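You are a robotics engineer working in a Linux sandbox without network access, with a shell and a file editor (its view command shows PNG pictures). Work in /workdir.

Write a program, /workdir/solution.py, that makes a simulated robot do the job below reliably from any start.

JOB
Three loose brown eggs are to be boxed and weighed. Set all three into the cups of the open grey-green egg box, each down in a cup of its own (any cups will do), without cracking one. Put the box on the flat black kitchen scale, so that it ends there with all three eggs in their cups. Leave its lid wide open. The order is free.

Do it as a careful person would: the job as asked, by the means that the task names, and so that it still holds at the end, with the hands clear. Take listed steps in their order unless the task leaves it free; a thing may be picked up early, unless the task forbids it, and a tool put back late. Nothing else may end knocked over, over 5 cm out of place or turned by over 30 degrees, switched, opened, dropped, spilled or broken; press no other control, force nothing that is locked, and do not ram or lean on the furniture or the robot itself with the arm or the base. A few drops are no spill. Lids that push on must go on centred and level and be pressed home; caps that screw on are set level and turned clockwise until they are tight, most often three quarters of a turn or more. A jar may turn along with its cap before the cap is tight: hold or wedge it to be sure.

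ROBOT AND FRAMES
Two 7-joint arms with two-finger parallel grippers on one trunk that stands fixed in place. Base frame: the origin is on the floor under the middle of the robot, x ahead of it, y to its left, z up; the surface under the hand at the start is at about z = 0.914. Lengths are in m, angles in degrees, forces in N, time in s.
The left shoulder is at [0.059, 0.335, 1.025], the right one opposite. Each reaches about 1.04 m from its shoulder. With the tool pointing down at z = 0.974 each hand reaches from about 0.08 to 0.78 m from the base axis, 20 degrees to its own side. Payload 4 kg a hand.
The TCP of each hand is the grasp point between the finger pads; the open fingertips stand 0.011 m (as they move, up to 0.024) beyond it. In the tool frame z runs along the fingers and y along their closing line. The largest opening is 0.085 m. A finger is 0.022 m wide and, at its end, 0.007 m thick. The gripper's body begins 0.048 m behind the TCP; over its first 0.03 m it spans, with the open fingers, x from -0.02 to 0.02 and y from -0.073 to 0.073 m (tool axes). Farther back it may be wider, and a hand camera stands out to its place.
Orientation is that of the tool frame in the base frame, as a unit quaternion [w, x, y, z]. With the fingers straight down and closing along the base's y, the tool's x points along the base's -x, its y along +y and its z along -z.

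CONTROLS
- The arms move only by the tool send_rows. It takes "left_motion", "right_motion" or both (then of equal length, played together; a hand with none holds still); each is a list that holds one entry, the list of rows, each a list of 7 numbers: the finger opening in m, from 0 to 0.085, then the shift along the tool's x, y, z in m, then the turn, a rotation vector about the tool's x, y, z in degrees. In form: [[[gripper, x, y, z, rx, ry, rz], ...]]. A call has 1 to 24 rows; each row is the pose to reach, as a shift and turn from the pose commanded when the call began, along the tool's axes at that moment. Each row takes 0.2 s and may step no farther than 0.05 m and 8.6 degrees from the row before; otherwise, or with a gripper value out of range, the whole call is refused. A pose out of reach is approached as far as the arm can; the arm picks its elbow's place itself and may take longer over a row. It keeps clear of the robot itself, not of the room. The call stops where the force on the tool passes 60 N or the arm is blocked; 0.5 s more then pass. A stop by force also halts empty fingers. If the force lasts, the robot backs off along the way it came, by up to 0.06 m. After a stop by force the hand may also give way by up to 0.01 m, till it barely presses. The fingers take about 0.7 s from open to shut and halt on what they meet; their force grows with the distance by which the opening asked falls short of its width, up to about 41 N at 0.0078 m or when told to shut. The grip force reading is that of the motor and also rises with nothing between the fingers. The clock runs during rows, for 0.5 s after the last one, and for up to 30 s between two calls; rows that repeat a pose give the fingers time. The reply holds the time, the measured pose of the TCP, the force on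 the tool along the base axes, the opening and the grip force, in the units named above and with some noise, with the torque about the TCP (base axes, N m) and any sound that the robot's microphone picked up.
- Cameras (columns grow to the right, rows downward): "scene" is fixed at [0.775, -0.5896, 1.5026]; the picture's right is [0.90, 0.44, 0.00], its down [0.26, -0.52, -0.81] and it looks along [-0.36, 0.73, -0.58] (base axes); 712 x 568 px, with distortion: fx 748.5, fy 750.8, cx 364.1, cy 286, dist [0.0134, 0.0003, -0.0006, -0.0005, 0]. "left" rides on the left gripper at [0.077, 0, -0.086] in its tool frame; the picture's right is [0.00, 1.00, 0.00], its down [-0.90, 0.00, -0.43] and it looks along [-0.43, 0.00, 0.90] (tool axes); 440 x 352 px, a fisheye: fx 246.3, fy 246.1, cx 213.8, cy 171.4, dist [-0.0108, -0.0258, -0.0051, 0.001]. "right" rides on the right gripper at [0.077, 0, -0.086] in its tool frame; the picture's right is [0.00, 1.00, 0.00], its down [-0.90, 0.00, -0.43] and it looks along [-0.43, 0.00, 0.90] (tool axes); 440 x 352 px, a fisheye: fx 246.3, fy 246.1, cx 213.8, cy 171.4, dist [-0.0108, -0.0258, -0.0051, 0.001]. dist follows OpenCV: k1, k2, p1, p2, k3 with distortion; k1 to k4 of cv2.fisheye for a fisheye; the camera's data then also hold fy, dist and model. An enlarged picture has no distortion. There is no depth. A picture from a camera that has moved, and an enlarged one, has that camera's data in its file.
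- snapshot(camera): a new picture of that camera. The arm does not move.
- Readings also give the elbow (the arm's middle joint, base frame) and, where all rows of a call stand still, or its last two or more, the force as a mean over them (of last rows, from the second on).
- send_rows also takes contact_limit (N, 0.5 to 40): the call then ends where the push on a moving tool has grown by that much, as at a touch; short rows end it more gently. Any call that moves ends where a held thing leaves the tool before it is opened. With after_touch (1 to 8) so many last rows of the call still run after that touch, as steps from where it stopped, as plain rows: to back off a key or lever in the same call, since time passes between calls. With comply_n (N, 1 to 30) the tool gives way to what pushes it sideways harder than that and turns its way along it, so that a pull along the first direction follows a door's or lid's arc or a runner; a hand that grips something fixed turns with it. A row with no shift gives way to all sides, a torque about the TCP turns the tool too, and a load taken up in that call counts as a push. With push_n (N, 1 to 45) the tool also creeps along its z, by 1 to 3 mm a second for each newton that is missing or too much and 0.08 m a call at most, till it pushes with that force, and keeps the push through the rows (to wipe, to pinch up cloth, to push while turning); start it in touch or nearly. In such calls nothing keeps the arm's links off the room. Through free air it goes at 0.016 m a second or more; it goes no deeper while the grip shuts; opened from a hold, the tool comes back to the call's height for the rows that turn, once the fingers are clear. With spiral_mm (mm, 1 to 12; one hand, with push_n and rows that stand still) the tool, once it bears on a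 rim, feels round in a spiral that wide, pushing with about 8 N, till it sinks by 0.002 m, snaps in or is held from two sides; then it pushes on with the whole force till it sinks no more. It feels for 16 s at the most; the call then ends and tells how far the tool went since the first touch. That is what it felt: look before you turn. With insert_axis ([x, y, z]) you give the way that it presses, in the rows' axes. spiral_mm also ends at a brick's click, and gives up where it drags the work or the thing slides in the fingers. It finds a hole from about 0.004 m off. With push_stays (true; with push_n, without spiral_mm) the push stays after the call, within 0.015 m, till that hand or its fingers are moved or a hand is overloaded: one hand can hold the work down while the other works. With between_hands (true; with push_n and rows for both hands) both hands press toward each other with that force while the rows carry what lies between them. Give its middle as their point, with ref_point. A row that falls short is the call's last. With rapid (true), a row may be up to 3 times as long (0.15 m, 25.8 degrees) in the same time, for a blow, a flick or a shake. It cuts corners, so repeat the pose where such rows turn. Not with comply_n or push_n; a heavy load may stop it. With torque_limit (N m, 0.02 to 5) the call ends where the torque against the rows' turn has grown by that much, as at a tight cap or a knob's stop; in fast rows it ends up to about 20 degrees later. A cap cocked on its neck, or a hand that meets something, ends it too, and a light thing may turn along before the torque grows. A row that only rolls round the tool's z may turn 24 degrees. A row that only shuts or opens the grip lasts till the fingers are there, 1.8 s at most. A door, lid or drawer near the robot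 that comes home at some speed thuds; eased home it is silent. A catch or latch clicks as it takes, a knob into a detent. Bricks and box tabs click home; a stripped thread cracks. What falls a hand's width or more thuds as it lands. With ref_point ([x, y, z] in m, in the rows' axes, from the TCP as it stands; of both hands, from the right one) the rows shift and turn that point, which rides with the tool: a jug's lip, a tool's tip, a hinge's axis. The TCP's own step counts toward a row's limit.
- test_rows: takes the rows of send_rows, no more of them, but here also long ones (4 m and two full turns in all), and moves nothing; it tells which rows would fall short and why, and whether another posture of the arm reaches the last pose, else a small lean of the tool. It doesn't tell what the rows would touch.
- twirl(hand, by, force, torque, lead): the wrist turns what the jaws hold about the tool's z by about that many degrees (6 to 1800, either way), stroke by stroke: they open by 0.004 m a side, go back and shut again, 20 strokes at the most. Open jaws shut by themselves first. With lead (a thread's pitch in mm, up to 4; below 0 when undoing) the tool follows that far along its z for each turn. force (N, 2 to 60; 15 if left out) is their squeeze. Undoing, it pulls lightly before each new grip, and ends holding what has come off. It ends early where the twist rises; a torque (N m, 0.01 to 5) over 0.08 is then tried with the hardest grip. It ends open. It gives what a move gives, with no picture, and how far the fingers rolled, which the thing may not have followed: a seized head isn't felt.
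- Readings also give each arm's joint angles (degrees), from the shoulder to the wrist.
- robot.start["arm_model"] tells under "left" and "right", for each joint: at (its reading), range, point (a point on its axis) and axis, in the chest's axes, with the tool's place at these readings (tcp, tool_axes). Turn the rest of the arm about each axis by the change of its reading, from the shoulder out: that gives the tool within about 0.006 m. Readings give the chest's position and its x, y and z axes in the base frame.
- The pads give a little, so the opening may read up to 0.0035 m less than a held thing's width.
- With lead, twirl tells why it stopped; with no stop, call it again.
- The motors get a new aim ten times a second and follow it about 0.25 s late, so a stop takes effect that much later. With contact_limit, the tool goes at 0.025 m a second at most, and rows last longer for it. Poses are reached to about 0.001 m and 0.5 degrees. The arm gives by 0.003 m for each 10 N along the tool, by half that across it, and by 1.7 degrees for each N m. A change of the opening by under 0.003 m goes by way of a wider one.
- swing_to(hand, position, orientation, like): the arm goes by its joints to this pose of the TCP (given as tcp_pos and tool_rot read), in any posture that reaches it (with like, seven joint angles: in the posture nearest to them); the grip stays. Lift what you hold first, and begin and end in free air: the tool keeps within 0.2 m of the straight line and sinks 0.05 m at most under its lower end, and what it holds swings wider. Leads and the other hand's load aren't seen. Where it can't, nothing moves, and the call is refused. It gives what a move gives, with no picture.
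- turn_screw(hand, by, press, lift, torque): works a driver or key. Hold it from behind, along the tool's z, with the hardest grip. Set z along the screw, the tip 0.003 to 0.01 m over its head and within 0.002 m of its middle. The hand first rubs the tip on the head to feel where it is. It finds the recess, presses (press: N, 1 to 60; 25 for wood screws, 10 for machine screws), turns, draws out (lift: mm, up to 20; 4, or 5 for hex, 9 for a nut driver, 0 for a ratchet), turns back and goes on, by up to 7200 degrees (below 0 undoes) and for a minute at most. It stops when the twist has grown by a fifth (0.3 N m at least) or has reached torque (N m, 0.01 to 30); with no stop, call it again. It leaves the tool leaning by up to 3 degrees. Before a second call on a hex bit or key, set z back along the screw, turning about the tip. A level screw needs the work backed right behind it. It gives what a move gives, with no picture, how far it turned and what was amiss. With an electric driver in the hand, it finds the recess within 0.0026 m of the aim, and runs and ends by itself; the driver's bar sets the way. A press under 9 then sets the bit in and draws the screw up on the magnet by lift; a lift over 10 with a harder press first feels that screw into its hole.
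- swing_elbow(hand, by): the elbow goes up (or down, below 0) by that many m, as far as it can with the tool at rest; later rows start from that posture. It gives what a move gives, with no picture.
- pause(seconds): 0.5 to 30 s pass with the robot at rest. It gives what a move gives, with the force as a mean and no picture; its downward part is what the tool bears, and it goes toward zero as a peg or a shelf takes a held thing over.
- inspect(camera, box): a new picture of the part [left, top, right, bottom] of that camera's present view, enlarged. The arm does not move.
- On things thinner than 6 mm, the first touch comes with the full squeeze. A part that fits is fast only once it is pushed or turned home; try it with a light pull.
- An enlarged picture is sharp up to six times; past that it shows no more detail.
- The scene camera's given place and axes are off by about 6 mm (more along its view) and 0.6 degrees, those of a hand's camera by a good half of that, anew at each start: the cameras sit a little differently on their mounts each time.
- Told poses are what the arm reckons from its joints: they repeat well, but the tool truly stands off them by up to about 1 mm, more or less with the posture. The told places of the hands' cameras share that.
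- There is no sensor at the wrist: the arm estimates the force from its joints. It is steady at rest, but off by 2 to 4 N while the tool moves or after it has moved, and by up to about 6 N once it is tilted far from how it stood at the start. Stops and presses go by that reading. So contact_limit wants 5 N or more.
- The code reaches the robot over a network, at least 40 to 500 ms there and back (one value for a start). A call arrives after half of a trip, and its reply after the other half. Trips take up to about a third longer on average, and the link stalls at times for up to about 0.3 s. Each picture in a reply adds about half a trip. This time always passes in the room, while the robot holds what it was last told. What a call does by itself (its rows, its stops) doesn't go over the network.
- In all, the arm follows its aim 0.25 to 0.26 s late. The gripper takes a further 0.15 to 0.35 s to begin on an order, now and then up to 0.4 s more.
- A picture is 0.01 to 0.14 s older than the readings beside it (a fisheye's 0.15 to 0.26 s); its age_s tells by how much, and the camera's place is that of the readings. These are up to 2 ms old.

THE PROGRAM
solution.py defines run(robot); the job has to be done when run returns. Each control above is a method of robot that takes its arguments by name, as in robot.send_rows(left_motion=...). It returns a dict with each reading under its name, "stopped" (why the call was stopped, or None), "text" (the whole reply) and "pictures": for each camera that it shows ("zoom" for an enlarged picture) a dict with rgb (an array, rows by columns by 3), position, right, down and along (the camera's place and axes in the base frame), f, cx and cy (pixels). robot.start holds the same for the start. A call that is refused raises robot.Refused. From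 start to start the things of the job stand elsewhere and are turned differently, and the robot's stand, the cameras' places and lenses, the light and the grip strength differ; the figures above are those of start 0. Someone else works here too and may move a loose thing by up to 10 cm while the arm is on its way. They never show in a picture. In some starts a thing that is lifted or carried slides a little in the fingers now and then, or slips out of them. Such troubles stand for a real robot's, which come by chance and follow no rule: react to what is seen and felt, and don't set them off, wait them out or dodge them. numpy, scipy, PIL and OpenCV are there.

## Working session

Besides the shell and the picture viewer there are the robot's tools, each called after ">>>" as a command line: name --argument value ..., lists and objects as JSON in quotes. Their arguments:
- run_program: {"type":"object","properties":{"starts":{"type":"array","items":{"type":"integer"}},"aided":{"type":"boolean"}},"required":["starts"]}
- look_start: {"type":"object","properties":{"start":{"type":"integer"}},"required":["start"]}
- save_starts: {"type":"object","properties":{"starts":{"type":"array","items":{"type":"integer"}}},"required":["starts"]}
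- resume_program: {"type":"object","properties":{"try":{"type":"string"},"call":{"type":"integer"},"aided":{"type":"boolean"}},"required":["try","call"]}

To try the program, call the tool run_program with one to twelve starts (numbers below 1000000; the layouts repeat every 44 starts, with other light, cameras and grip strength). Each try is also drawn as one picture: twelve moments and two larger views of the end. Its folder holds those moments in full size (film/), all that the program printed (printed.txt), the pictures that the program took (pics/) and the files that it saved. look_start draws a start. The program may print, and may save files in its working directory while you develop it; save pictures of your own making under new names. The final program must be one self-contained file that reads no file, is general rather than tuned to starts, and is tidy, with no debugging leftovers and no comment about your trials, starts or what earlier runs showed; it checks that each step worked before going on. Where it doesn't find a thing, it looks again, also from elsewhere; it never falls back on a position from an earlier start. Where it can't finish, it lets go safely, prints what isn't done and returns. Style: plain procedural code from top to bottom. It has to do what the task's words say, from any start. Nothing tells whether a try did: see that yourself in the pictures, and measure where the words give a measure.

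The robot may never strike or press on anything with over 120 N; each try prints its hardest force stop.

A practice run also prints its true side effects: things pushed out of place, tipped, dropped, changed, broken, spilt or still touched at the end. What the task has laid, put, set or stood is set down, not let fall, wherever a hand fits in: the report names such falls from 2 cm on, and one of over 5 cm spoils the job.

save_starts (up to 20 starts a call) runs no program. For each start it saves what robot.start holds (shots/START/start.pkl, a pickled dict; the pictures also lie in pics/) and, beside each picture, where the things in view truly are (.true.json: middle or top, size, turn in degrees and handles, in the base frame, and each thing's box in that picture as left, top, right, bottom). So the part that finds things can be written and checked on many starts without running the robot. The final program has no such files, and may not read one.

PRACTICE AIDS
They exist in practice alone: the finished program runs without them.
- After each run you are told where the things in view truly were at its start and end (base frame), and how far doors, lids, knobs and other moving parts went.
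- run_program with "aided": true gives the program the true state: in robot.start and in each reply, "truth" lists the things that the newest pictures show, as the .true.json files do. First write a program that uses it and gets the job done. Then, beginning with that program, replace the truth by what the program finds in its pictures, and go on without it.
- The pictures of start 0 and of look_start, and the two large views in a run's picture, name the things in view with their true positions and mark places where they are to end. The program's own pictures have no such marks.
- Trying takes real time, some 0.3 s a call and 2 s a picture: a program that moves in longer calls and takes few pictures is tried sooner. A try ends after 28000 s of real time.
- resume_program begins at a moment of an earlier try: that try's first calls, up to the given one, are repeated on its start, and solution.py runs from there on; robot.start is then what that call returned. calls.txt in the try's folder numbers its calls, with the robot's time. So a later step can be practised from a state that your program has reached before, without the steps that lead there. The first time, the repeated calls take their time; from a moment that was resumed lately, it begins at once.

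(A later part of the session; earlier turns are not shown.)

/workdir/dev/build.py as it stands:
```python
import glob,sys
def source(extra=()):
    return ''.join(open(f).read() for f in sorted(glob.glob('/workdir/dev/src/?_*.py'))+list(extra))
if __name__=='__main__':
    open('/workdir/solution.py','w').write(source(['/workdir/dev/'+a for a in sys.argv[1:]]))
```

```bash
cd /workdir/dev; python build.py; grep -c "development" /workdir/solution.py; wc -l /workdir/solution.py; cat v82.py; cat summ.py falls.py; cat /workdir/runs/018_start83/log.txt | cut -c1-220
```

```text
0
1446 /workdir/solution.py
import hook
from hook import *
ims=[]
for run,st in ((18,82),(18,83)):
    L=load(run,st)
    if st==82: idx=[i for i,(n,k,r) in enumerate(L) if n=='inspect' and i>46][:2]
    else: idx=[i for i,(n,k,r) in enumerate(L) if n=='inspect'][-2:]
    for i,v,now,w in views_of(L,lambda i,n,h,now:i in idx):
        ims.append(cv2.resize(v['rgb'][...,::-1],(440,440)))
    print([ (t['name'],t['centre'],t.get('tilt'),t.get('yaw')) for t in L[idx[0]][2]['truth'] if 'egg' in t['name']])
cv2.imwrite('a.png',np.hstack(ims))
import sys,glob,re
for d in sorted(glob.glob(f'/workdir/runs/{int(sys.argv[1]):03d}_*')):
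    L=open(glob.glob(d+'/**/log.txt',recursive=True)[0]).read().split('\n'); out=[]; prev=0
    for i,l in enumerate(L):
        m=re.match(r'\[(\d+) (\d+)s\] +(\w+) ?(?:\((\d+)s\))? ?(.*)',l)
        if not m: continue
        n,t,f,c,r=m.groups(); n=int(n)
        if f=='next_plan':
            w=r.split(); out.append(f"|{n}:{w[0][0].upper()}{w[1][0]}{'' if 'True' in w[2] else '~'}{w[4]}" if len(w)>2 else 'NOPLAN')
        elif f=='survey' and n-prev>(19 if prev==0 else 8): out.append(f'survey{n-prev}')
        elif f=='STOP': out.append('stop' if 'changed by' in l else f'STOP[{l[-60:]}]')
        elif f=='drive' and 'STOP' not in L[i-1]: out.append(f'SHORT@{n}')
        elif f=='free_hand': out.append('FREE')
        elif f in('take_box','take_egg','carry_egg','carry_box','look_at_egg') and r.startswith('None'): out.append(f+'-None')
        elif f in('lower','grip_egg','set_egg_down','set_box_down','look_at_held_egg','look_at_box') and r.startswith('False'): out.append(f+'-False')
        elif f=='look_at_held_egg':
            z=float(re.search(r'in hand \[.*?, .*?, (.*?)\]',r).group(1))
            if z>18.5: out.append(f'slid{z:.0f}')
        if f not in('drive','STOP','survey'): prev=n
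    print(d.split('start')[1],' '.join(out))
import sys,glob,pickle,numpy as np
def calls(d):
    f=open(glob.glob(d+'/**/log.pkl',recursive=True)[0],'rb'); L=[]
    while True:
        try: L.append(pickle.load(f))
        except EOFError: return L
if __name__=='__main__':
  for d in sorted(glob.glob(f'/workdir/runs/{int(sys.argv[1]):03d}_*')):
    L=calls(d); out=[]
    for i in range(1,len(L)-1):
        n,kw,r=L[i]
        if n=='send_rows' and 'contact_limit' in kw and 'left_motion' in kw and r['left_grasp_force']>3 and r['left_finger_gap']>0.035 and r['left_tcp_pos'][2]>0.97 and 'contact_limit' not in L[i+1][1]:
            p=np.array(r['left_tcp_pos']); E=lambda r:min((t for t in r['truth'] if t['name']=='egg'),key=lambda t:np.linalg.norm(t['centre']-p))
            a,b=E(r),E(L[i+2][2]); out.append(f"{i}:{1000*(a['centre'][2]-b['centre'][2]):.0f}mm(xy{1000*np.linalg.norm(np.subtract(a['centre'],b['centre'])[:2]):.0f},t{a['tilt']}>{b['tilt']})")
    print(d.split('start')[1],' '.join(out))
[16 14s] survey (3s) None 
     scale [0.707, 0.227, 0.914] y-0 m0.70 err[2, -3, 0]
     box [0.44, 0.004, 0.914] y-90 t16 m0.81 err[0, 0, -2] y-0 t0
     egg [0.361, -0.183, 0.937] ax[0.0, 0.0, 1.0] m0.99 err[0, 1, 2] 1d cup None
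     egg [0.461, -0.301, 0.935] ax[-0.8, -0.6, -0.1] m0.98 err[-1, 2, 2] 16d cup None
     egg [0.647, -0.017, 0.935] ax[-0.5, -0.8, -0.2] m0.79 err[0, 0, 2] 21d cup None
[16 14s] next_plan (0s) box left final=True cost 1.4 grip [0.45, 0.01, 0.96, -15.9, -8.09, 91.07] place [0.72, 0.23, 0.97, 4.0, -6.93, 120.0] cup None
[19 30s] look_at_box (0s) True m0.88 s1.05
[22 38s] lower (0s) True off [0.7, -0.2, 0.9] gap 28.4 F 0.0 w [-0.6, -0.3, 0.9]
[24 41s] take_box (0s) box left final=True cost -0.2 grip [0.45, 0.0, 0.96, -15.91, -8.07, 91.01] place [0.72, 0.23, 0.97, 4.0, -6.93, 120.0] cup None
     [0.441, 0.003, 0.914] y-90 t16 m0.88 err[-1, 0, -41] y-0 t1 gap 16.7 F 32.9 w [-0.1, -1.5, -1.0]
[26 45s] carry_box (0s) [0.723, 0.23, 0.971, 4.009, -7.591, 120.21] [0.725, 0.227, 0.973] y-60 t-1 m0.00 err[1, -1, 0] y0 t-2
[29 51s] lower (0s) True off [0.0, -0.6, 1.8] gap 16.4 F 33.0 w [0.9, -0.4, 4.1]
[31 54s] set_box_down (0s) True
[37 62s] survey (1s) None 
     scale [0.707, 0.227, 0.914] y-0 m0.70 err[2, -3, 0]
     box [0.719, 0.223, 0.932] y-60 t16 m0.73 err[-2, -5, -2] y-1 t-0
     egg [0.361, -0.183, 0.937] ax[0.0, 0.0, 1.0] m0.99 err[0, 1, 2] 1d cup None
     egg [0.461, -0.301, 0.935] ax[-0.8, -0.6, -0.1] m0.98 err[-1, 2, 2] 16d cup None
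     egg [0.647, -0.017, 0.935] ax[-0.5, -0.8, -0.2] m0.79 err[0, 0, 2] 21d cup None
[37 62s] next_plan (0s) egg left final=True cost 3.3 grip [0.65, -0.01, 0.95, -11.61, -34.08, 230.32] place [0.72, 0.16, 0.99, 23.72, 23.94, 225.27] cup 2
[40 72s] look_at_egg (0s) [0.648, -0.016, 0.935] ax[-0.5, -0.8, -0.2] m0.99 err[1, 0, 1] 18d
[43 80s] lower (0s) True off [-0.6, -0.1, 0.5] gap 59.9 F 0.0 w [1.4, -1.9, 1.3]
[45 83s] grip_egg (0s) True gap 40.0 F 8.3 w [1.1, -1.5, 0.8]
[46 84s] take_egg (0s) egg left final=True cost 1.3 grip [0.65, -0.01, 0.95, -8.12, -26.8, 233.79] place [0.72, 0.16, 0.99, 26.29, 26.54, 225.27] cup 2
[48 88s] look_at_held_egg (0s) True [0.724, 0.169, 1.042] ax[-0.2, -0.2, -1.0] m0.00 err[0, -1, 2] 15d in hand [2.9, 0.2, 13.2] gap 40.0 F 8.7 w [-1.1, -0.2, 0.0]
[48 88s] look_at_box (0s) True m0.71 s1.08
[48 88s] carry_egg (0s) ([0.719, 0.164, 0.99, 27.407, 27.56, 225.159], np.int64(2)) box [0.722, 0.226, 0.932] y-60 t16 m0.71 err[0, -2, -2] y-1 t-0
[51 95s] lower (0s) True off [-0.7, 0.1, 0.1] gap 40.0 F 7.9 w [-1.9, -0.3, 1.8]
[53 98s] set_egg_down (0s) True
[59 105s] survey (1s) None 
     scale [0.707, 0.227, 0.914] y-0 m0.70 err[2, -3, 0]
     box [0.72, 0.224, 0.932] y-60 t-0 m0.82 err[-1, -3, 0] y-1 t-0
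     egg [0.724, 0.17, 0.97] ax[0.0, -0.0, -1.0] m1.00 err[-1, -2, 1] 12d cup 2
     egg [0.361, -0.183, 0.937] ax[0.0, 0.0, 1.0] m0.99 err[0, 1, 2] 1d cup None
     egg [0.461, -0.301, 0.935] ax[-0.8, -0.6, -0.1] m0.98 err[-1, 2, 2] 16d cup None
[59 105s] next_plan (0s) egg left final=True cost 5.0 grip [0.46, -0.3, 0.95, -10.63, -25.9, 212.05] place [0.71, 0.27, 0.99, 22.98, 40.02, 240.14] cup 3
[62 115s] look_at_egg (0s) [0.462, -0.303, 0.935] ax[-0.8, -0.6, -0.1] m0.99 err[1, 0, 1] 16d
[65 123s] lower (0s) True off [-0.1, 0.6, -0.3] gap 59.9 F 0.1 w [0.7, -1.3, -0.5]
[67 126s] grip_egg (0s) True gap 41.6 F 13.4 w [-0.3, -0.2, 0.2]
[68 127s] take_egg (0s) egg left final=True cost 3.6 grip [0.46, -0.3, 0.95, -14.15, -33.1, 222.59] place [0.71, 0.27, 0.99, 19.11, 33.29, 240.14] cup 3
[71 134s] look_at_held_egg (0s) True [0.719, 0.281, 1.042] ax[-0.3, -0.1, -1.0] m0.00 err[0, -1, 1] 16d in hand [5.1, 0.5, 14.6] gap 41.6 F 13.6 w [-2.1, 0.0, -0.1]
[71 134s] look_at_box (0s) True m0.89 s0.92
[71 134s] carry_egg (0s) ([0.713, 0.271, 0.99, 20.362, 34.768, 239.645], np.int64(3)) box [0.721, 0.226, 0.932] y-60 t-0 m0.89 err[0, -1, 0] y-1 t-0
[74 140s] FAULT 3
[76 144s] free_hand (0s) !!
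[82 151s] survey (1s) None 
     scale [0.707, 0.227, 0.914] y-0 m0.70 err[2, -3, 0]
     box [0.721, 0.223, 0.932] y-59 t-0 m0.82 err[-1, -3, 0] y-0 t-0
     egg [0.726, 0.17, 0.97] ax[0.0, 0.0, -1.0] m0.99 err[-1, -1, 1] 14d cup 2
     egg [0.717, 0.282, 0.968] ax[-0.0, -0.0, -1.0] m1.00 err[1, -1, 0] 23d cup 3
     egg [0.361, -0.183, 0.937] ax[0.0, 0.0, 1.0] m0.99 err[0, 1, 2] 1d cup None
[82 151s] next_plan (0s) egg left final=True cost 2.9 grip [0.36, -0.18, 0.95, 0.0, 0.0, 195.98] place [0.67, 0.25, 0.99, 0.58, 0.16, 195.51] cup 0
[85 161s] look_at_egg (0s) [0.361, -0.185, 0.937] ax[-1.0, -0.1, -0.1] m0.83 err[-6, -2, -5] 82d
[88 169s] lower (0s) True off [-0.4, 0.2, -0.1] gap 59.2 F 0.1 w [0.2, -0.2, 0.5]
[90 172s] grip_egg (0s) True gap 40.9 F 13.0 w [0.2, -0.5, 0.7]
[91 173s] take_egg (0s) egg left final=True cost 2.6 grip [0.36, -0.18, 0.95, -18.96, -6.35, 181.73] place [0.76, 0.19, 0.99, 33.17, 19.54, 210.51] cup 5
[94 179s] look_at_held_egg (0s) True [0.771, 0.193, 1.041] ax[-0.4, -0.2, -0.9] m0.00 err[2, 0, -8] 39d in hand [2.3, 0.0, 13.2] gap 40.9 F 12.6 w [-0.6, -0.4, -0.1]
[94 179s] look_at_box (0s) True m0.83 s0.85
[94 179s] carry_egg (0s) ([0.763, 0.191, 0.99, 33.18, 19.439, 210.364], np.int64(5)) box [0.722, 0.225, 0.932] y-60 t-0 m0.83 err[0, -1, 0] y-1 t-0
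[97 186s] lower (0s) True off [0.0, 0.0, 0.3] gap 40.9 F 13.2 w [-0.5, -0.9, 0.2]
[99 190s] set_egg_down (0s) True
[105 197s] survey (1s) None 
     scale [0.707, 0.227, 0.914] y-0 m0.70 err[2, -3, 0]
     box [0.723, 0.223, 0.932] y-59 t-0 m0.83 err[0, -3, 0] y-0 t-0
     egg [0.728, 0.17, 0.97] ax[0.0, -0.0, -1.0] m0.99 err[1, -1, 1] 13d cup 2
     egg [0.719, 0.282, 0.968] ax[-0.0, -0.0, -1.0] m1.00 err[2, 0, 1] 24d cup 3
     egg [0.77, 0.194, 0.972] ax[0.0, -0.0, -1.0] m0.97 err[4, 0, -7] 64d cup 5
```

>>> run_program --starts '[100,101,102,103,104,105,106,107,108,109,110,111]'

```text
start 100: the program ran to its end; ended at 291 s after 172 calls; force stops 0; side effects: none; picture: runs/019_start100/film.png
truly, at the start (base frame, m): egg middle [0.758, -0.014, 0.933], turned -27.0 degrees; egg box middle [0.726, -0.207, 0.943], turned -96.0 degrees; egg middle [0.593, -0.02, 0.941], turned 99.0 degrees; egg middle [0.406, -0.249, 0.933], turned -16.0 degrees; kitchen scale pan top [0.773, 0.18, 0.932], turned -90.0 degrees; tea towel middle [0.499, 0.26, 0.917], its own corners [[0.404, 0.122, 0.915], [0.41, 0.121, 0.917], [0.41, 0.131, 0.918], [0.407, 0.132, 0.919]], 26% lying open; kitchen scale tare button middle [0.669, 0.125, 0.933], slid to -0.0 (shut 0.0, open 0.002)
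truly, at the end (base frame, m): egg middle [0.74, 0.128, 0.962], turned -34.0 degrees; egg box middle [0.764, 0.179, 0.949], turned -88.0 degrees; egg middle [0.738, 0.229, 0.963], turned 158.0 degrees; egg middle [0.786, 0.232, 0.963], turned 177.0 degrees; kitchen scale pan top [0.773, 0.18, 0.932], turned -90.0 degrees; tea towel middle [0.499, 0.26, 0.917], its own corners [[0.404, 0.122, 0.915], [0.41, 0.121, 0.917], [0.41, 0.131, 0.918], [0.407, 0.132, 0.919]], 26% lying open
truly, parts that move: kitchen scale tare button slides from 0 (shut) to 2 (open) mm: -0 at the start, -0 to -0 on the way, -0 at the end; egg box lid turns from 0 (shut) to 150 (open) degrees: 150 at the start, 150 to 150 on the way, 150 at the end; dial turns from 0 (shut) to 355 (open) degrees: 0 at the start, 0 to 0 on the way, 0 at the end; tomato ketchup bottle flip lid turns from 0 (shut) to 150 (open) degrees: -0 at the start, -0 to -0 on the way, -0 at the end
The box is on the scale with all three eggs in their cups.

start 101: the program ran to its end; ended at 530 s after 483 calls; force stops 0; side effects: eggs egg3 broken; picture: runs/019_start101/film.png
truly, at the start (base frame, m): egg middle [0.592, 0.104, 0.933], turned 149.0 degrees; egg box middle [0.595, -0.134, 0.943], turned 129.0 degrees; egg middle [0.388, -0.035, 0.941], turned 94.0 degrees; egg middle [0.365, -0.324, 0.933], turned 130.0 degrees; kitchen scale pan top [0.673, 0.23, 0.932], turned -90.0 degrees; egg box lid middle [0.507, -0.206, 0.935], turned to 150.0 degrees (shut 0.0, open 150.0); trivet middle [0.44, 0.62, 0.923], turned -90.0 degrees; tea towel middle [0.399, 0.31, 0.917], its own corners [[0.304, 0.172, 0.915], [0.31, 0.171, 0.917], [0.31, 0.181, 0.918], [0.307, 0.183, 0.919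]], 26% lying open; skimmer middle [0.715, -0.385, 0.923], turned 1.0 degrees; oven glove middle [0.699, 0.471, 0.928], turned 5.0 degrees
truly, at the end (base frame, m): egg middle [0.691, 0.281, 0.963], turned -106.0 degrees; egg box middle [0.673, 0.227, 0.949], turned -134.0 degrees; egg middle [0.62, 0.208, 0.963], turned 13.0 degrees; egg middle [7.975, -53.261, -60.003], turned 130.0 degrees; kitchen scale pan top [0.673, 0.23, 0.932], turned -90.0 degrees; kitchen scale tare button middle [0.569, 0.175, 0.933], slid to -0.0 (shut 0.0, open 0.002); tea towel middle [0.399, 0.31, 0.917], its own corners [[0.304, 0.172, 0.915], [0.31, 0.171, 0.917], [0.31, 0.181, 0.918], [0.307, 0.183, 0.919]], 26% lying open
truly, parts that move: egg box lid turns from 0 (shut) to 150 (open) degrees: 150 at the start, 150 to 150 on the way, 150 at the end; kitchen scale tare button slides from 0 (shut) to 2 (open) mm: -0 at the start, -0 to -0 on the way, -0 at the end; dial turns from 0 (shut) to 355 (open) degrees: 0 at the start, 0 to 0 on the way, 0 at the end; tomato ketchup bottle flip lid turns from 0 (shut) to 150 (open) degrees: -0 at the start, -0 to -0 on the way, -0 at the end
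Not done: only 2 of 3 eggs are seen in their cups.

start 102: the program ran to its end; ended at 218 s after 153 calls; force stops 0; side effects: none; picture: runs/019_start102/film.png
truly, at the start (base frame, m): egg middle [0.729, -0.066, 0.941], turned -149.0 degrees; egg box middle [0.571, -0.165, 0.94], turned -75.0 degrees; egg middle [0.347, 0.056, 0.941], turned 88.0 degrees; egg middle [0.438, -0.046, 0.933], turned -39.0 degrees; kitchen scale pan top [0.723, 0.23, 0.932], turned -90.0 degrees; tea towel middle [0.449, 0.31, 0.917], its own corners [[0.354, 0.172, 0.915], [0.36, 0.171, 0.917], [0.36, 0.181, 0.918], [0.357, 0.182, 0.919]], 26% lying open; kitchen scale tare button middle [0.619, 0.175, 0.933], slid to -0.0 (shut 0.0, open 0.002); kitchen scale middle [0.705, 0.23, 0.923], turned -90.0 degrees
truly, at the end (base frame, m): egg middle [0.73, 0.286, 0.963], turned 0.0 degrees; egg box middle [0.719, 0.229, 0.949], turned -74.0 degrees; egg middle [0.709, 0.174, 0.963], turned 108.0 degrees; egg middle [0.682, 0.27, 0.963], turned 105.0 degrees; kitchen scale pan top [0.723, 0.23, 0.932], turned -90.0 degrees; tea towel middle [0.449, 0.31, 0.917], its own corners [[0.354, 0.172, 0.915], [0.36, 0.171, 0.917], [0.36, 0.181, 0.918], [0.357, 0.182, 0.919]], 26% lying open; kitchen scale tare button middle [0.619, 0.175, 0.933], slid to -0.0 (shut 0.0, open 0.002)
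truly, parts that move: kitchen scale tare button slides from 0 (shut) to 2 (open) mm: -0 at the start, -0 to -0 on the way, -0 at the end; egg box lid turns from 0 (shut) to 150 (open) degrees: 150 at the start, 150 to 150 on the way, 150 at the end; dial turns from 0 (shut) to 355 (open) degrees: 0 at the start, 0 to 0 on the way, 0 at the end; tomato ketchup bottle flip lid turns from 0 (shut) to 150 (open) degrees: -0 at the start, -0 to -0 on the way, -0 at the end
The box is on the scale with all three eggs in their cups.

start 103: the program ran to its end; ended at 261 s after 130 calls; force stops 0; side effects: none; picture: runs/019_start103/film.png
truly, at the start (base frame, m): egg middle [0.736, 0.168, 0.933], turned -95.0 degrees; egg box middle [0.719, -0.025, 0.943], turned 111.0 degrees; egg middle [0.654, 0.141, 0.941], turned 148.0 degrees; egg middle [0.426, -0.143, 0.933], turned -44.0 degrees; kitchen scale pan top [0.723, 0.28, 0.932], turned -90.0 degrees; tea towel middle [0.449, 0.36, 0.917], its own corners [[0.354, 0.222, 0.915], [0.36, 0.221, 0.917], [0.36, 0.231, 0.918], [0.357, 0.232, 0.919]], 26% lying open; egg box lid middle [0.613, -0.066, 0.935], turned to 150.0 degrees (shut 0.0, open 150.0); kitchen scale tare button middle [0.619, 0.225, 0.933], slid to -0.0 (shut 0.0, open 0.002)
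truly, at the end (base frame, m): egg middle [0.672, 0.3, 0.963], turned -89.0 degrees; egg box middle [0.723, 0.276, 0.949], turned 0.0 degrees; egg middle [0.672, 0.251, 0.963], turned 157.0 degrees; egg middle [0.775, 0.25, 0.963], turned 133.0 degrees; kitchen scale pan top [0.723, 0.28, 0.932], turned -90.0 degrees; kitchen scale tare button middle [0.619, 0.225, 0.933], slid to -0.0 (shut 0.0, open 0.002)
truly, parts that move: egg box lid turns from 0 (shut) to 150 (open) degrees: 150 at the start, 150 to 150 on the way, 150 at the end; kitchen scale tare button slides from 0 (shut) to 2 (open) mm: -0 at the start, -0 to -0 on the way, -0 at the end; dial turns from 0 (shut) to 355 (open) degrees: 0 at the start, 0 to 0 on the way, 0 at the end; tomato ketchup bottle flip lid turns from 0 (shut) to 150 (open) degrees: -0 at the start, -0 to -0 on the way, -0 at the end; left cupboard door turns from 0 (shut) to 108 (open) degrees: 0 at the start, 0 to 0 on the way, 0 at the end
The box is on the scale with all three eggs in their cups.

start 104: the program ran to its end; ended at 196 s after 108 calls; force stops 0; side effects: none; picture: runs/019_start104/film.png
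truly, at the start (base frame, m): egg middle [0.753, 0.063, 0.933], turned 93.0 degrees; egg box middle [0.389, -0.234, 0.943], turned 43.0 degrees; egg middle [0.61, 0.139, 0.941], turned 98.0 degrees; egg middle [0.466, 0.017, 0.933], turned -113.0 degrees; kitchen scale pan top [0.723, 0.28, 0.932], turned -90.0 degrees; egg box lid middle [0.311, -0.152, 0.935], turned to 150.0 degrees (shut 0.0, open 150.0); tea towel middle [0.449, 0.36, 0.917], its own corners [[0.354, 0.222, 0.915], [0.36, 0.221, 0.917], [0.36, 0.231, 0.918], [0.357, 0.232, 0.919]], 26% lying open; kitchen scale tare button middle [0.619, 0.225, 0.933], slid to -0.0 (shut 0.0, open 0.002); skimmer middle [0.765, -0.335, 0.923], turned 1.0 degrees
truly, at the end (base frame, m): egg middle [0.726, 0.337, 0.963], turned -78.0 degrees; egg box middle [0.722, 0.282, 0.949], turned -120.0 degrees; egg middle [0.72, 0.226, 0.963], turned 104.0 degrees; egg middle [0.675, 0.252, 0.963], turned 166.0 degrees; kitchen scale pan top [0.723, 0.28, 0.932], turned -90.0 degrees; kitchen scale tare button middle [0.619, 0.225, 0.933], slid to -0.0 (shut 0.0, open 0.002)
truly, parts that move: egg box lid turns from 0 (shut) to 150 (open) degrees: 150 at the start, 150 to 150 on the way, 150 at the end; kitchen scale tare button slides from 0 (shut) to 2 (open) mm: -0 at the start, -0 to -0 on the way, -0 at the end; tomato ketchup bottle flip lid turns from 0 (shut) to 150 (open) degrees: -0 at the start, -0 to -0 on the way, -0 at the end; dial turns from 0 (shut) to 355 (open) degrees: 0 at the start, 0 to 0 on the way, 0 at the end
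The box is on the scale with all three eggs in their cups.

start 105: the program ran to its end; ended at 214 s after 115 calls; force stops 0; side effects: none; picture: runs/019_start105/film.png
truly, at the start (base frame, m): egg middle [0.529, 0.079, 0.933], turned -123.0 degrees; egg box middle [0.571, -0.117, 0.943], turned -143.0 degrees; egg middle [0.381, -0.116, 0.941], turned 96.0 degrees; egg middle [0.534, -0.293, 0.933], turned -71.0 degrees; kitchen scale pan top [0.673, 0.23, 0.932], turned -90.0 degrees; tea towel middle [0.399, 0.31, 0.917], its own corners [[0.304, 0.172, 0.915], [0.31, 0.171, 0.917], [0.31, 0.181, 0.918], [0.307, 0.183, 0.919]], 26% lying open; egg box lid middle [0.64, -0.207, 0.935], turned to 150.0 degrees (shut 0.0, open 150.0); kitchen scale tare button middle [0.569, 0.175, 0.933], slid to -0.0 (shut 0.0, open 0.002); kitchen scale middle [0.655, 0.23, 0.923], turned -90.0 degrees; skimmer middle [0.715, -0.385, 0.923], turned 1.0 degrees; raw chicken nugget middle [0.642, -0.536, 0.933], turned 94.0 degrees
truly, at the end (base frame, m): egg middle [0.665, 0.284, 0.963], turned -115.0 degrees; egg box middle [0.675, 0.229, 0.949], turned -106.0 degrees; egg middle [0.637, 0.187, 0.964], turned 119.0 degrees; egg middle [0.687, 0.173, 0.963], turned 106.0 degrees; kitchen scale pan top [0.673, 0.23, 0.932], turned -90.0 degrees; kitchen scale tare button middle [0.569, 0.175, 0.933], slid to -0.0 (shut 0.0, open 0.002); tea towel middle [0.399, 0.31, 0.917], its own corners [[0.304, 0.172, 0.915], [0.31, 0.171, 0.917], [0.31, 0.181, 0.918], [0.307, 0.183, 0.919]], 26% lying open
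truly, parts that move: egg box lid turns from 0 (shut) to 150 (open) degrees: 150 at the start, 150 to 150 on the way, 150 at the end; kitchen scale tare button slides from 0 (shut) to 2 (open) mm: -0 at the start, -0 to -0 on the way, -0 at the end; dial turns from 0 (shut) to 355 (open) degrees: 0 at the start, 0 to 0 on the way, 0 at the end; tomato ketchup bottle flip lid turns from 0 (shut) to 150 (open) degrees: -0 at the start, -0 to -0 on the way, -0 at the end
The box is on the scale with all three eggs in their cups.

start 106: the program ran to its end; ended at 240 s after 146 calls; force stops 0; side effects: none; picture: runs/019_start106/film.png
truly, at the start (base frame, m): egg middle [0.349, 0.013, 0.933], turned 9.0 degrees; egg box middle [0.752, -0.21, 0.943], turned -50.0 degrees; egg middle [0.558, -0.016, 0.941], turned -91.0 degrees; egg middle [0.502, -0.491, 0.933], turned -145.0 degrees; kitchen scale pan top [0.723, 0.23, 0.932], turned -90.0 degrees; tea towel middle [0.449, 0.31, 0.917], its own corners [[0.354, 0.172, 0.915], [0.36, 0.171, 0.917], [0.36, 0.181, 0.918], [0.357, 0.182, 0.919]], 26% lying open; kitchen scale tare button middle [0.619, 0.175, 0.933], slid to -0.0 (shut 0.0, open 0.002)
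truly, at the end (base frame, m): egg middle [0.696, 0.181, 0.963], turned -25.0 degrees; egg box middle [0.72, 0.232, 0.949], turned -89.0 degrees; egg middle [0.694, 0.281, 0.963], turned -55.0 degrees; egg middle [0.744, 0.284, 0.962], turned 178.0 degrees; kitchen scale pan top [0.723, 0.23, 0.932], turned -90.0 degrees; tea towel middle [0.449, 0.31, 0.917], its own corners [[0.354, 0.172, 0.915], [0.36, 0.171, 0.917], [0.36, 0.181, 0.918], [0.357, 0.182, 0.919]], 26% lying open; kitchen scale tare button middle [0.619, 0.175, 0.933], slid to -0.0 (shut 0.0, open 0.002)
truly, parts that move: kitchen scale tare button slides from 0 (shut) to 2 (open) mm: -0 at the start, -0 to -0 on the way, -0 at the end; egg box lid turns from 0 (shut) to 150 (open) degrees: 150 at the start, 150 to 150 on the way, 150 at the end; dial turns from 0 (shut) to 355 (open) degrees: 0 at the start, 0 to 0 on the way, 0 at the end; tomato ketchup bottle flip lid turns from 0 (shut) to 150 (open) degrees: -0 at the start, -0 to -0 on the way, -0 at the end
The box is on the scale with all three eggs in their cups.

start 107: the program ran to its end; ended at 240 s after 138 calls; force stops 0; side effects: none; picture: runs/019_start107/film.png
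truly, at the start (base frame, m): egg middle [0.517, 0.013, 0.933], turned 5.0 degrees; egg box middle [0.705, -0.127, 0.943], turned -59.0 degrees; egg middle [0.345, -0.144, 0.941], turned 178.0 degrees; egg middle [0.649, -0.253, 0.933], turned 38.0 degrees; kitchen scale pan top [0.723, 0.23, 0.932], turned -90.0 degrees; tea towel middle [0.449, 0.31, 0.917], its own corners [[0.354, 0.172, 0.915], [0.36, 0.171, 0.917], [0.36, 0.181, 0.918], [0.357, 0.183, 0.919]], 26% lying open; kitchen scale tare button middle [0.619, 0.175, 0.933], slid to -0.0 (shut 0.0, open 0.002); kitchen scale middle [0.705, 0.23, 0.923], turned -90.0 degrees; skimmer middle [0.765, -0.385, 0.923], turned 1.0 degrees
truly, at the end (base frame, m): egg middle [0.677, 0.268, 0.963], turned -5.0 degrees; egg box middle [0.723, 0.235, 0.949], turned -61.0 degrees; egg middle [0.725, 0.177, 0.963], turned -146.0 degrees; egg middle [0.721, 0.291, 0.962], turned -168.0 degrees; kitchen scale pan top [0.723, 0.23, 0.932], turned -90.0 degrees; tea towel middle [0.449, 0.31, 0.917], its own corners [[0.354, 0.172, 0.915], [0.36, 0.171, 0.917], [0.36, 0.181, 0.918], [0.357, 0.183, 0.919]], 26% lying open; kitchen scale tare button middle [0.619, 0.175, 0.933], slid to -0.0 (shut 0.0, open 0.002)
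truly, parts that move: kitchen scale tare button slides from 0 (shut) to 2 (open) mm: -0 at the start, -0 to -0 on the way, -0 at the end; egg box lid turns from 0 (shut) to 150 (open) degrees: 150 at the start, 150 to 150 on the way, 150 at the end; dial turns from 0 (shut) to 355 (open) degrees: 0 at the start, 0 to 0 on the way, 0 at the end; tomato ketchup bottle flip lid turns from 0 (shut) to 150 (open) degrees: -0 at the start, -0 to -0 on the way, -0 at the end
The box is on the scale with all three eggs in their cups.

start 108: the program ran to its end; ended at 169 s after 103 calls; force stops 0; side effects: none; picture: runs/019_start108/film.png
truly, at the start (base frame, m): egg middle [0.718, 0.073, 0.933], turned 142.0 degrees; egg box middle [0.645, -0.112, 0.943], turned -117.0 degrees; egg middle [0.371, 0.02, 0.941], turned 88.0 degrees; egg middle [0.516, -0.083, 0.933], turned -44.0 degrees; kitchen scale pan top [0.723, 0.28, 0.932], turned -90.0 degrees; trivet middle [0.49, 0.67, 0.923], turned -90.0 degrees; tea towel middle [0.449, 0.36, 0.917], its own corners [[0.354, 0.222, 0.915], [0.36, 0.221, 0.917], [0.36, 0.231, 0.918], [0.357, 0.232, 0.919]], 26% lying open
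truly, at the end (base frame, m): egg middle [0.746, 0.233, 0.963], turned -45.0 degrees; egg box middle [0.72, 0.284, 0.949], turned -89.0 degrees; egg middle [0.696, 0.233, 0.963], turned 99.0 degrees; egg middle [0.695, 0.333, 0.963], turned 76.0 degrees; kitchen scale pan top [0.723, 0.28, 0.932], turned -90.0 degrees; kitchen scale tare button middle [0.619, 0.225, 0.933], slid to -0.0 (shut 0.0, open 0.002)
truly, parts that move: kitchen scale tare button slides from 0 (shut) to 2 (open) mm: -0 at the start, -0 to -0 on the way, -0 at the end; egg box lid turns from 0 (shut) to 150 (open) degrees: 150 at the start, 150 to 150 on the way, 150 at the end; dial turns from 0 (shut) to 355 (open) degrees: 0 at the start, 0 to 0 on the way, 0 at the end; tomato ketchup bottle flip lid turns from 0 (shut) to 150 (open) degrees: -0 at the start, -0 to -0 on the way, -0 at the end
The box is on the scale with all three eggs in their cups.

start 109: the program ran to its end; ended at 247 s after 158 calls; force stops 0; side effects: none; picture: runs/019_start109/film.png
truly, at the start (base frame, m): egg middle [0.444, -0.051, 0.934], turned -48.0 degrees; egg box middle [0.631, -0.235, 0.943], turned 163.0 degrees; egg middle [0.659, -0.1, 0.941], turned 92.0 degrees; egg middle [0.44, -0.451, 0.933], turned 180.0 degrees; kitchen scale pan top [0.773, 0.23, 0.932], turned -90.0 degrees; egg box lid middle [0.598, -0.344, 0.936], turned to 150.0 degrees (shut 0.0, open 150.0); tea towel middle [0.499, 0.31, 0.917], its own corners [[0.404, 0.172, 0.915], [0.41, 0.171, 0.917], [0.41, 0.181, 0.918], [0.407, 0.182, 0.919]], 26% lying open; kitchen scale tare button middle [0.669, 0.175, 0.933], slid to -0.0 (shut 0.0, open 0.002); raw chicken nugget middle [0.7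, -0.57, 0.933], turned -89.0 degrees; raw chicken nugget middle [0.742, -0.536, 0.933], turned 94.0 degrees; skimmer middle [0.815, -0.385, 0.923], turned 1.0 degrees
truly, at the end (base frame, m): egg middle [0.724, 0.207, 0.963], turned -36.0 degrees; egg box middle [0.771, 0.236, 0.949], turned -121.0 degrees; egg middle [0.767, 0.179, 0.963], turned 116.0 degrees; egg middle [0.818, 0.267, 0.963], turned 170.0 degrees; kitchen scale pan top [0.773, 0.23, 0.932], turned -90.0 degrees; tea towel middle [0.499, 0.31, 0.917], its own corners [[0.404, 0.172, 0.915], [0.41, 0.171, 0.917], [0.41, 0.181, 0.918], [0.407, 0.182, 0.919]], 26% lying open
truly, parts that move: egg box lid turns from 0 (shut) to 150 (open) degrees: 150 at the start, 150 to 150 on the way, 150 at the end; kitchen scale tare button slides from 0 (shut) to 2 (open) mm: -0 at the start, -0 to -0 on the way, -0 at the end; dial turns from 0 (shut) to 355 (open) degrees: 0 at the start, 0 to 0 on the way, 0 at the end
The box is on the scale with all three eggs in their cups.

start 110: the program ran to its end; ended at 230 s after 141 calls; force stops 0; side effects: none; picture: runs/019_start110/film.png
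truly, at the start (base frame, m): egg middle [0.541, -0.118, 0.933], turned -164.0 degrees; egg box middle [0.707, -0.073, 0.943], turned -95.0 degrees; egg middle [0.58, -0.043, 0.941], turned 88.0 degrees; egg middle [0.61, -0.265, 0.933], turned -93.0 degrees; kitchen scale pan top [0.773, 0.18, 0.932], turned -90.0 degrees; tea towel middle [0.499, 0.26, 0.917], its own corners [[0.404, 0.122, 0.915], [0.41, 0.121, 0.917], [0.41, 0.131, 0.918], [0.407, 0.132, 0.919]], 26% lying open; kitchen scale tare button middle [0.669, 0.125, 0.933], slid to -0.0 (shut 0.0, open 0.002)
truly, at the end (base frame, m): egg middle [0.74, 0.226, 0.963], turned -118.0 degrees; egg box middle [0.767, 0.176, 0.949], turned -88.0 degrees; egg middle [0.745, 0.125, 0.963], turned 102.0 degrees; egg middle [0.794, 0.125, 0.963], turned 132.0 degrees; kitchen scale pan top [0.773, 0.18, 0.932], turned -90.0 degrees; tea towel middle [0.499, 0.26, 0.917], its own corners [[0.404, 0.122, 0.915], [0.41, 0.121, 0.917], [0.41, 0.131, 0.918], [0.407, 0.132, 0.919]], 26% lying open
truly, parts that move: kitchen scale tare button slides from 0 (shut) to 2 (open) mm: -0 at the start, -0 to -0 on the way, -0 at the end; egg box lid turns from 0 (shut) to 150 (open) degrees: 150 at the start, 150 to 150 on the way, 150 at the end; tomato ketchup bottle flip lid turns from 0 (shut) to 150 (open) degrees: -0 at the start, -0 to -0 on the way, -0 at the end; dial turns from 0 (shut) to 355 (open) degrees: 0 at the start, 0 to 0 on the way, 0 at the end
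The box is on the scale with all three eggs in their cups.

start 111: the program ran to its end; ended at 269 s after 131 calls; force stops 0; side effects: none; picture: runs/019_start111/film.png
truly, at the start (base frame, m): egg middle [0.457, 0.02, 0.933], turned 65.0 degrees; egg box middle [0.656, -0.093, 0.943], turned -128.0 degrees; egg middle [0.401, -0.177, 0.941], turned -82.0 degrees; egg middle [0.5, -0.491, 0.933], turned 123.0 degrees; kitchen scale pan top [0.773, 0.23, 0.932], turned -90.0 degrees; tea towel middle [0.499, 0.31, 0.917], its own corners [[0.404, 0.172, 0.915], [0.41, 0.171, 0.917], [0.41, 0.181, 0.918], [0.407, 0.182, 0.919]], 26% lying open; kitchen scale tare button middle [0.669, 0.175, 0.933], slid to -0.0 (shut 0.0, open 0.002)
truly, at the end (base frame, m): egg middle [0.738, 0.187, 0.963], turned 0.0 degrees; egg box middle [0.775, 0.229, 0.949], turned -106.0 degrees; egg middle [0.765, 0.285, 0.963], turned -5.0 degrees; egg middle [0.812, 0.272, 0.963], turned 172.0 degrees; kitchen scale pan top [0.773, 0.23, 0.932], turned -90.0 degrees; tea towel middle [0.499, 0.31, 0.917], its own corners [[0.404, 0.172, 0.915], [0.41, 0.171, 0.917], [0.41, 0.181, 0.918], [0.407, 0.182, 0.919]], 26% lying open
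truly, parts that move: kitchen scale tare button slides from 0 (shut) to 2 (open) mm: -0 at the start, -0 to -0 on the way, -0 at the end; egg box lid turns from 0 (shut) to 150 (open) degrees: 150 at the start, 150 to 150 on the way, 150 at the end; dial turns from 0 (shut) to 355 (open) degrees: 0 at the start, 0 to 0 on the way, 0 at the end
The box is on the scale with all three eggs in their cups.
```

View /workdir/runs/019_start101/film.png

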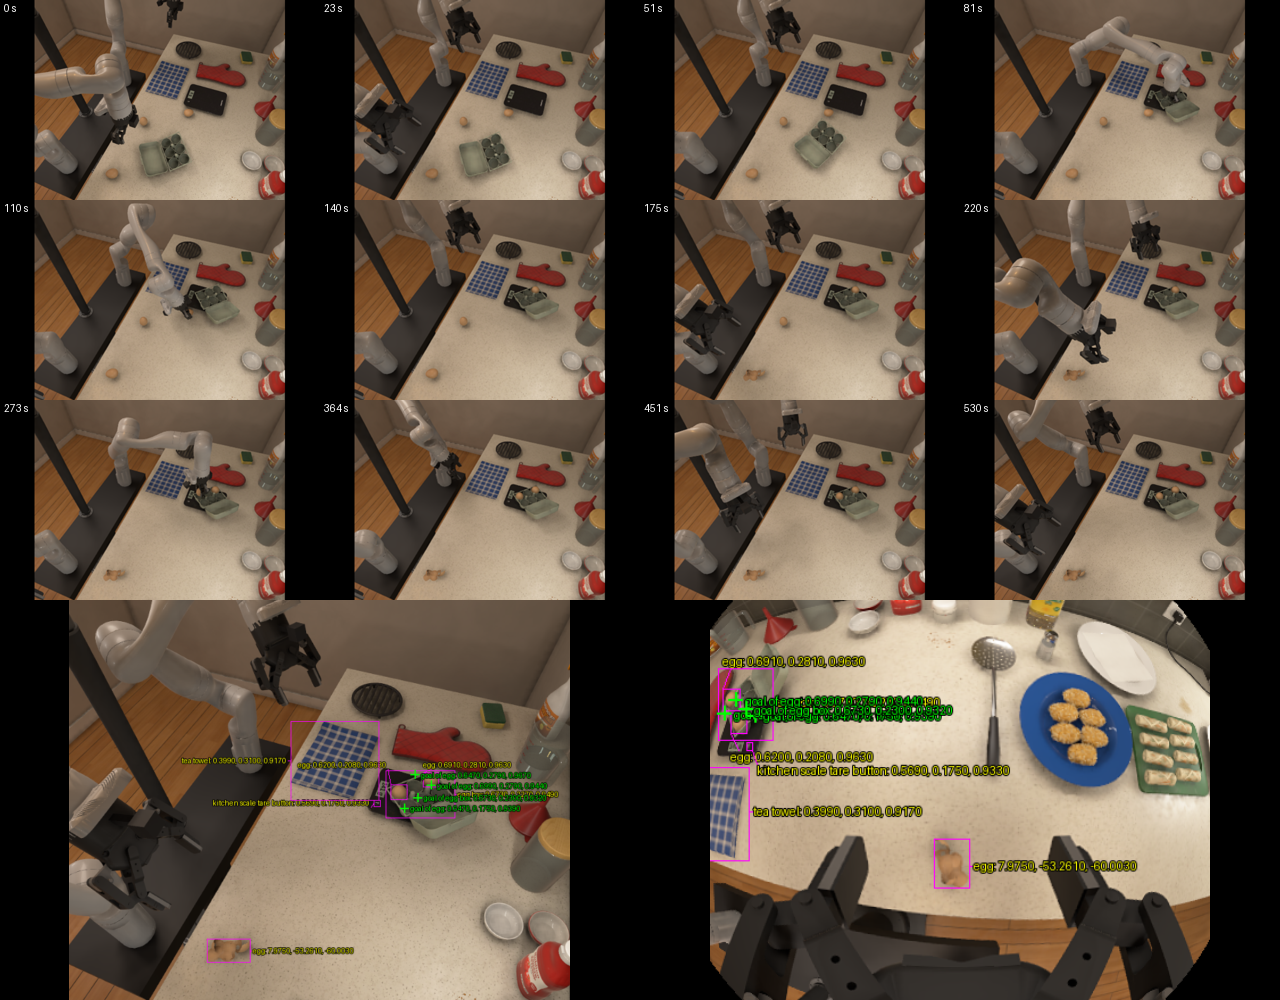

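```bash
cd /workdir/runs/019_start101; ls; head -c 9000 calls.txt; ls pics | head -80 | tr '\n' ' '
```

```text
calls.txt
film
film.png
pics
printed.txt
solution.py
1 5.2 s send_rows
2 6.9 s send_rows
3 12.2 s send_rows
4 14.7 s send_rows
5 15.0 s snapshot
6 15.4 s inspect
7 15.8 s snapshot
8 16.3 s inspect
9 17.4 s inspect
10 17.9 s inspect
11 20.6 s inspect
12 21.0 s inspect
13 21.6 s inspect
14 22.1 s inspect
15 22.7 s inspect
16 23.1 s inspect
17 26.4 s send_rows
18 30.0 s send_rows
19 30.2 s snapshot
20 32.9 s send_rows
21 34.4 s send_rows
22 37.2 s send_rows
23 38.7 s send_rows
24 40.3 s send_rows
25 43.0 s send_rows
26 44.5 s send_rows
27 46.5 s send_rows
28 50.9 s send_rows
29 53.4 s send_rows
30 53.7 s snapshot
31 54.1 s snapshot
32 54.9 s inspect
33 55.3 s inspect
34 58.6 s send_rows
35 62.0 s send_rows
36 62.3 s snapshot
37 65.2 s send_rows
38 66.6 s send_rows
39 69.1 s send_rows
40 70.7 s send_rows
41 72.3 s send_rows
42 75.7 s send_rows
43 75.9 s snapshot
44 77.7 s send_rows
45 78.9 s send_rows
46 81.1 s send_rows
47 82.9 s send_rows
48 85.0 s send_rows
49 89.4 s send_rows
50 92.0 s send_rows
51 92.3 s snapshot
52 92.7 s snapshot
53 93.6 s inspect
54 94.1 s inspect
55 97.4 s send_rows
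56 102.4 s send_rows
57 102.7 s snapshot
58 105.7 s send_rows
59 107.1 s send_rows
60 109.7 s send_rows
61 111.2 s send_rows
62 112.9 s send_rows
63 114.3 s send_rows
64 118.3 s send_rows
65 118.7 s snapshot
66 120.8 s send_rows
67 121.9 s send_rows
68 125.2 s send_rows
69 126.5 s send_rows
70 128.4 s send_rows
71 132.6 s send_rows
72 135.2 s send_rows
73 135.4 s snapshot
74 135.9 s snapshot
75 136.8 s inspect
76 137.2 s inspect
77 140.4 s send_rows
78 144.6 s send_rows
79 144.9 s snapshot
80 147.5 s send_rows
81 149.1 s send_rows
82 151.7 s send_rows
83 153.0 s send_rows
84 154.0 s send_rows
85 155.3 s send_rows
86 157.3 s send_rows
87 162.2 s send_rows
88 164.8 s send_rows
89 165.0 s snapshot
90 165.5 s snapshot
91 166.3 s inspect
92 166.7 s inspect
93 169.3 s inspect
94 169.7 s inspect
95 170.3 s inspect
96 170.7 s inspect
97 171.3 s inspect
98 171.7 s inspect
99 172.3 s inspect
100 172.8 s inspect
101 173.2 s inspect
102 173.9 s inspect
103 174.3 s inspect
104 174.9 s inspect
105 175.3 s inspect
106 178.9 s send_rows
107 184.1 s send_rows
108 185.1 s send_rows
109 185.3 s snapshot
110 186.6 s send_rows
111 188.6 s send_rows
112 193.8 s send_rows
113 194.8 s send_rows
114 197.4 s send_rows
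115 197.6 s snapshot
116 198.1 s snapshot
117 198.9 s inspect
118 199.3 s inspect
119 201.9 s inspect
120 202.4 s inspect
121 203.0 s inspect
122 203.4 s inspect
123 204.0 s inspect
124 204.4 s inspect
125 205.0 s inspect
126 205.4 s inspect
127 206.0 s inspect
128 206.4 s inspect
129 207.0 s inspect
130 207.6 s inspect
131 208.1 s inspect
132 208.5 s inspect
133 209.1 s inspect
134 209.5 s inspect
135 210.2 s inspect
136 210.6 s inspect
137 211.1 s inspect
138 211.7 s inspect
139 212.1 s inspect
140 212.6 s inspect
141 213.1 s inspect
142 215.8 s send_rows
143 218.3 s send_rows
144 218.6 s snapshot
145 219.1 s snapshot
146 220.5 s inspect
147 221.0 s inspect
148 221.5 s inspect
149 222.0 s inspect
150 222.5 s inspect
151 223.1 s inspect
152 223.5 s inspect
153 224.2 s inspect
154 224.5 s inspect
155 225.1 s inspect
156 225.6 s inspect
157 226.0 s inspect
158 226.6 s inspect
159 227.0 s inspect
160 229.8 s send_rows
161 232.6 s send_rows
162 232.9 s snapshot
163 233.3 s snapshot
164 235.4 s inspect
165 236.3 s inspect
166 236.9 s inspect
167 237.4 s inspect
168 237.9 s inspect
169 238.3 s inspect
170 239.0 s inspect
171 239.4 s inspect
172 240.0 s inspect
173 240.4 s inspect
174 241.1 s inspect
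175 241.5 s inspect
176 242.0 s inspect
177 242.5 s inspect
178 243.0 s inspect
179 245.7 s send_rows
180 248.1 s send_rows
181 251.1 s send_rows
182 254.3 s send_rows
183 254.6 s snapshot
184 257.3 s send_rows
185 258.7 s send_rows
186 261.3 s send_rows
187 262.7 s send_rows
188 264.2 s send_rows
189 265.5 s send_rows
190 269.5 s send_rows
191 269.8 s snapshot
192 271.8 s send_rows
193 273.2 s send_rows
194 275.4 s send_rows
195 276.9 s send_rows
196 278.9 s send_rows
197 284.1 s send_rows
198 286.8 s send_rows
199 287.0 s snapshot
200 287.4 s snapshot
201 288.4 s inspect
202 288.8 s inspect
203 291.4 s inspect
204 291.8 s inspect
205 292.4 s inspect
206 292.8 s inspect
207 293.4 s inspect
208 293.9 s inspect
209 294.5 s inspect
210 294.9 s inspect
211 295.5 s inspect
212 295.9 s inspect
213 296.5 s inspect
214 296.9 s inspect
215 297.5 s inspect
216 298.0 s inspect
217 298.6 s inspect
218 299.0 s inspect
219 299.6 s inspect
220 300.0 s inspect
221 300.6 s inspect
222 301.1 s inspect
223 301.7 s inspect
224 302.1 s inspect
225 302.7 s inspect
226 305.6 s send_rows
227 308.0 s send_rows
228 308.3 s snapshot
229 308.8 s snapshot
230 310.3 s inspect
231 310.8 s inspect
232 311.4 s inspect
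233 311.9 s inspect
234 312.4 s inspect
235 312.8 s inspect
236 313.4 s inspect
237 313.9 s inspect
238 314.3 s inspect
239 314.9 s inspect
240 315.4 s inspect
241 315.8 s inspect
242 316.5 s inspect
243 316.9 s inspect
244 317.5 s inspect
245 317.9 s inspect
246 320.9 s send_rows
247 323.7 s send_rows
248 323.9 s snapshot
249 324.4 s snapshot
250 327.3 s inspect
251 328.0 s inspect
252 328.6 s inspect
253 329.1 s inspect
254 329.6 s inspect
255 330.2 s inspect
256 330.7 s inspect
257 331.1 s inspect
258 331.7 s inspect
259 332.1 s inspect
260 332.8 s inspect
261 333.2 s inspect
262 333.8 s inspect
263 334.3 s inspect
264 337.0 s send_rows
265 339.4 s send_rows
266 339.8 s snapshot
267 340.2 s snapshot
268 341.1 s inspect
269 341.5 s inspect
270 344.2 s inspect
271 344.6 s inspect
272 345.2 s inspect
273 345.6 s inspect
274 346.2 s inspect
275 346.7 s inspect
276 347.3 s inspect
277 347.7 s inspect
278 348.4 s inspect
279 348.8 s inspect
280 349.4 s inspect
281 349.8 s inspect
282 350.4 s inspect
283 350.9 s inspect
284 351.5 s inspect
285 351.9 s inspect
286 352.6 s inspect
287 353.0 s inspect
288 353.6 s inspect
289 354.1 s inspect
290 357.7 s send_rows
291 364.2 s send_rows
292 365.3 s send_rows
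293 365.6 s snapshot
294 366.9 s send_rows
295 368.8 s send_rows
296 374.0 s send_rows
297 375.0 s send_rows
298 377.6 s send_rows
299 377.9 s snapshot
300 378.4 s snapshot
301 379.2 s inspect
302 379.7 s inspect
303 382.6 s inspect
304 383.0 s inspect
305 383.6 s inspect
306 384.0 s inspect
307 384.6 s inspect
308 385.0 s inspect
309 385.6 s inspect
310 386.0 s inspect
311 386.6 s inspect
312 387.0 s inspect
313 387.7 s inspect
314 388.1 s inspect
315 388.7 s inspect
316 389.2 s inspect
317 389.6 s inspect
318 390.3 s inspect
319 390.7 s inspect
320 391.3 s inspect
321 391.8 s inspect
322 395.4 s send_rows
323 400.6 s send_rows
324 401.6 s send_rows
325 402.0 s snapshot
326 403.2 s send_rows
327 405.2 s send_rows
328 410.4 s send_rows
329 411.4 s send_rows
330 414.0 s send_rows
331 414.3 s snapshot
332 414.7 s snapshot
333 415.5 s inspect
334 415.9 s inspect
335 418.6 s inspect
336 419.0 s inspect
337 419.6 s inspect
338 420.0 s inspect
339 420.6 s inspect
340 421.1 s inspect
341 421.7 s inspect
342 422.1 s inspect
343 422.8 s inspect
344 423.2 s inspect
345 423.8 s inspect
346 424.2 s inspect
347 424.9 s inspect
348 425.3 s inspect
349 425.9 s inspect
350 426.3 s inspect
351 426.9 s inspect
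352 427.3 s inspect
353 427.9 s inspect
354 428.4 s inspect
355 428.8 s inspect
356 429.4 s inspect
357 429.9 s inspect
358 432.6 s send_rows
359 435.2 s send_rows
360 435.5 s snapshot
361 436.0 s snapshot
362 437.5 s inspect
363 438.0 s inspect
364 438.5 s inspect
365 439.0 s inspect
366 439.5 s inspect
367 440.0 s inspect
368 440.4 s inspect
369 441.0 s inspect
370 441.4 s inspect
371 442.0 s inspect
372 442.5 s inspect
373 442.9 s inspect
374 443.4 s inspect
375 443.8 s inspect
376 444.4 s inspect
377 444.8 s inspect
378 448.1 s send_rows
379 450.9 s send_rows
380 451.2 s snapshot
381 451.7 s snapshot
382 454.0 s inspect
383 454.6 s inspect
384 455.1 s inspect
385 455.6 s inspect
386 456.1 s inspect
387 456.6 s inspect
388 457.1 s inspect
389 457.6 s inspect
390 458.1 s inspect
391 458.6 s inspect
392 459.0 s inspect
393 459.6 s inspect
394 460.0 s inspect
395 460.6 s inspect
396 463.2 s send_rows
397 465.8 s send_rows
398 466.1 s snapshot
399 466.5 s snapshot
400 467.4 s inspect
401 467.8 s inspect
402 470.2 s inspect
403 470.6 s inspect
404 471.2 s inspect
405 471.6 s inspect
406 472.2 s inspect
407 472.6 s inspect
408 473.2 s inspect
409 473.7 s inspect
410 474.3 s inspect
411 474.7 s inspect
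412 475.4 s inspect
413 475.7 s inspect
414 476.3 s inspect
415 476.7 s inspect
416 477.3 s inspect
417 477.7 s inspect
418 478.4 s inspect
419 478.8 s inspect
420 479.4 s inspect
421 479.9 s inspect
422 480.5 s inspect
423 481.0 s inspect
424 481.4 s inspect
425 484.2 s send_rows
426 486.6 s send_rows
427 486.9 s snapshot
428 487.3 s snapshot
429 488.8 s inspect
430 489.3 s inspect
431 489.7 s inspect
432 490.2 s inspect
433 490.7 s inspect
434 491.2 s inspect
435 491.8 s inspect
436 492.3 s inspect
437 492.7 s inspect
438 493.3 s inspect
439 493.8 s inspect
440 494.2 s inspect
441 494.8 s inspect
442 495.2 s inspect
443 495.8 s inspect
444 496.2 s inspect
44000_left.json 000_left.png 000_right.json 000_right.png 000_scene.json 000_scene.png 007_left.json 007_left.png 008_zoom.json 008_zoom.png 009_right.json 009_right.png 010_zoom.json 010_zoom.png 011_zoom.json 011_zoom.png 013_zoom.json 013_zoom.png 014_zoom.json 014_zoom.png 015_zoom.json 015_zoom.png 016_zoom.json 016_zoom.png 017_zoom.json 017_zoom.png 018_zoom.json 018_zoom.png 020_zoom.json 020_zoom.png 024_left.json 024_left.png 038_left.json 038_left.png 039_right.json 039_right.png 040_zoom.json 040_zoom.png 041_zoom.json 041_zoom.png 045_left.json 045_left.png 054_left.json 054_left.png 065_left.json 065_left.png 066_right.json 066_right.png 067_zoom.json 067_zoom.png 068_zoom.json 068_zoom.png 072_left.json 072_left.png 083_left.json 083_left.png 093_left.json 093_left.png 094_right.json 094_right.png 095_zoom.json 095_zoom.png 096_zoom.json 096_zoom.png 100_left.json 100_left.png 112_left.json 112_left.png 113_right.json 113_right.png 114_zoom.json 114_zoom.png 116_zoom.json 116_zoom.png 117_zoom.json 117_zoom.png 118_zoom.json 118_zoom.png 119_zoom.json 119_zoom.png 
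```

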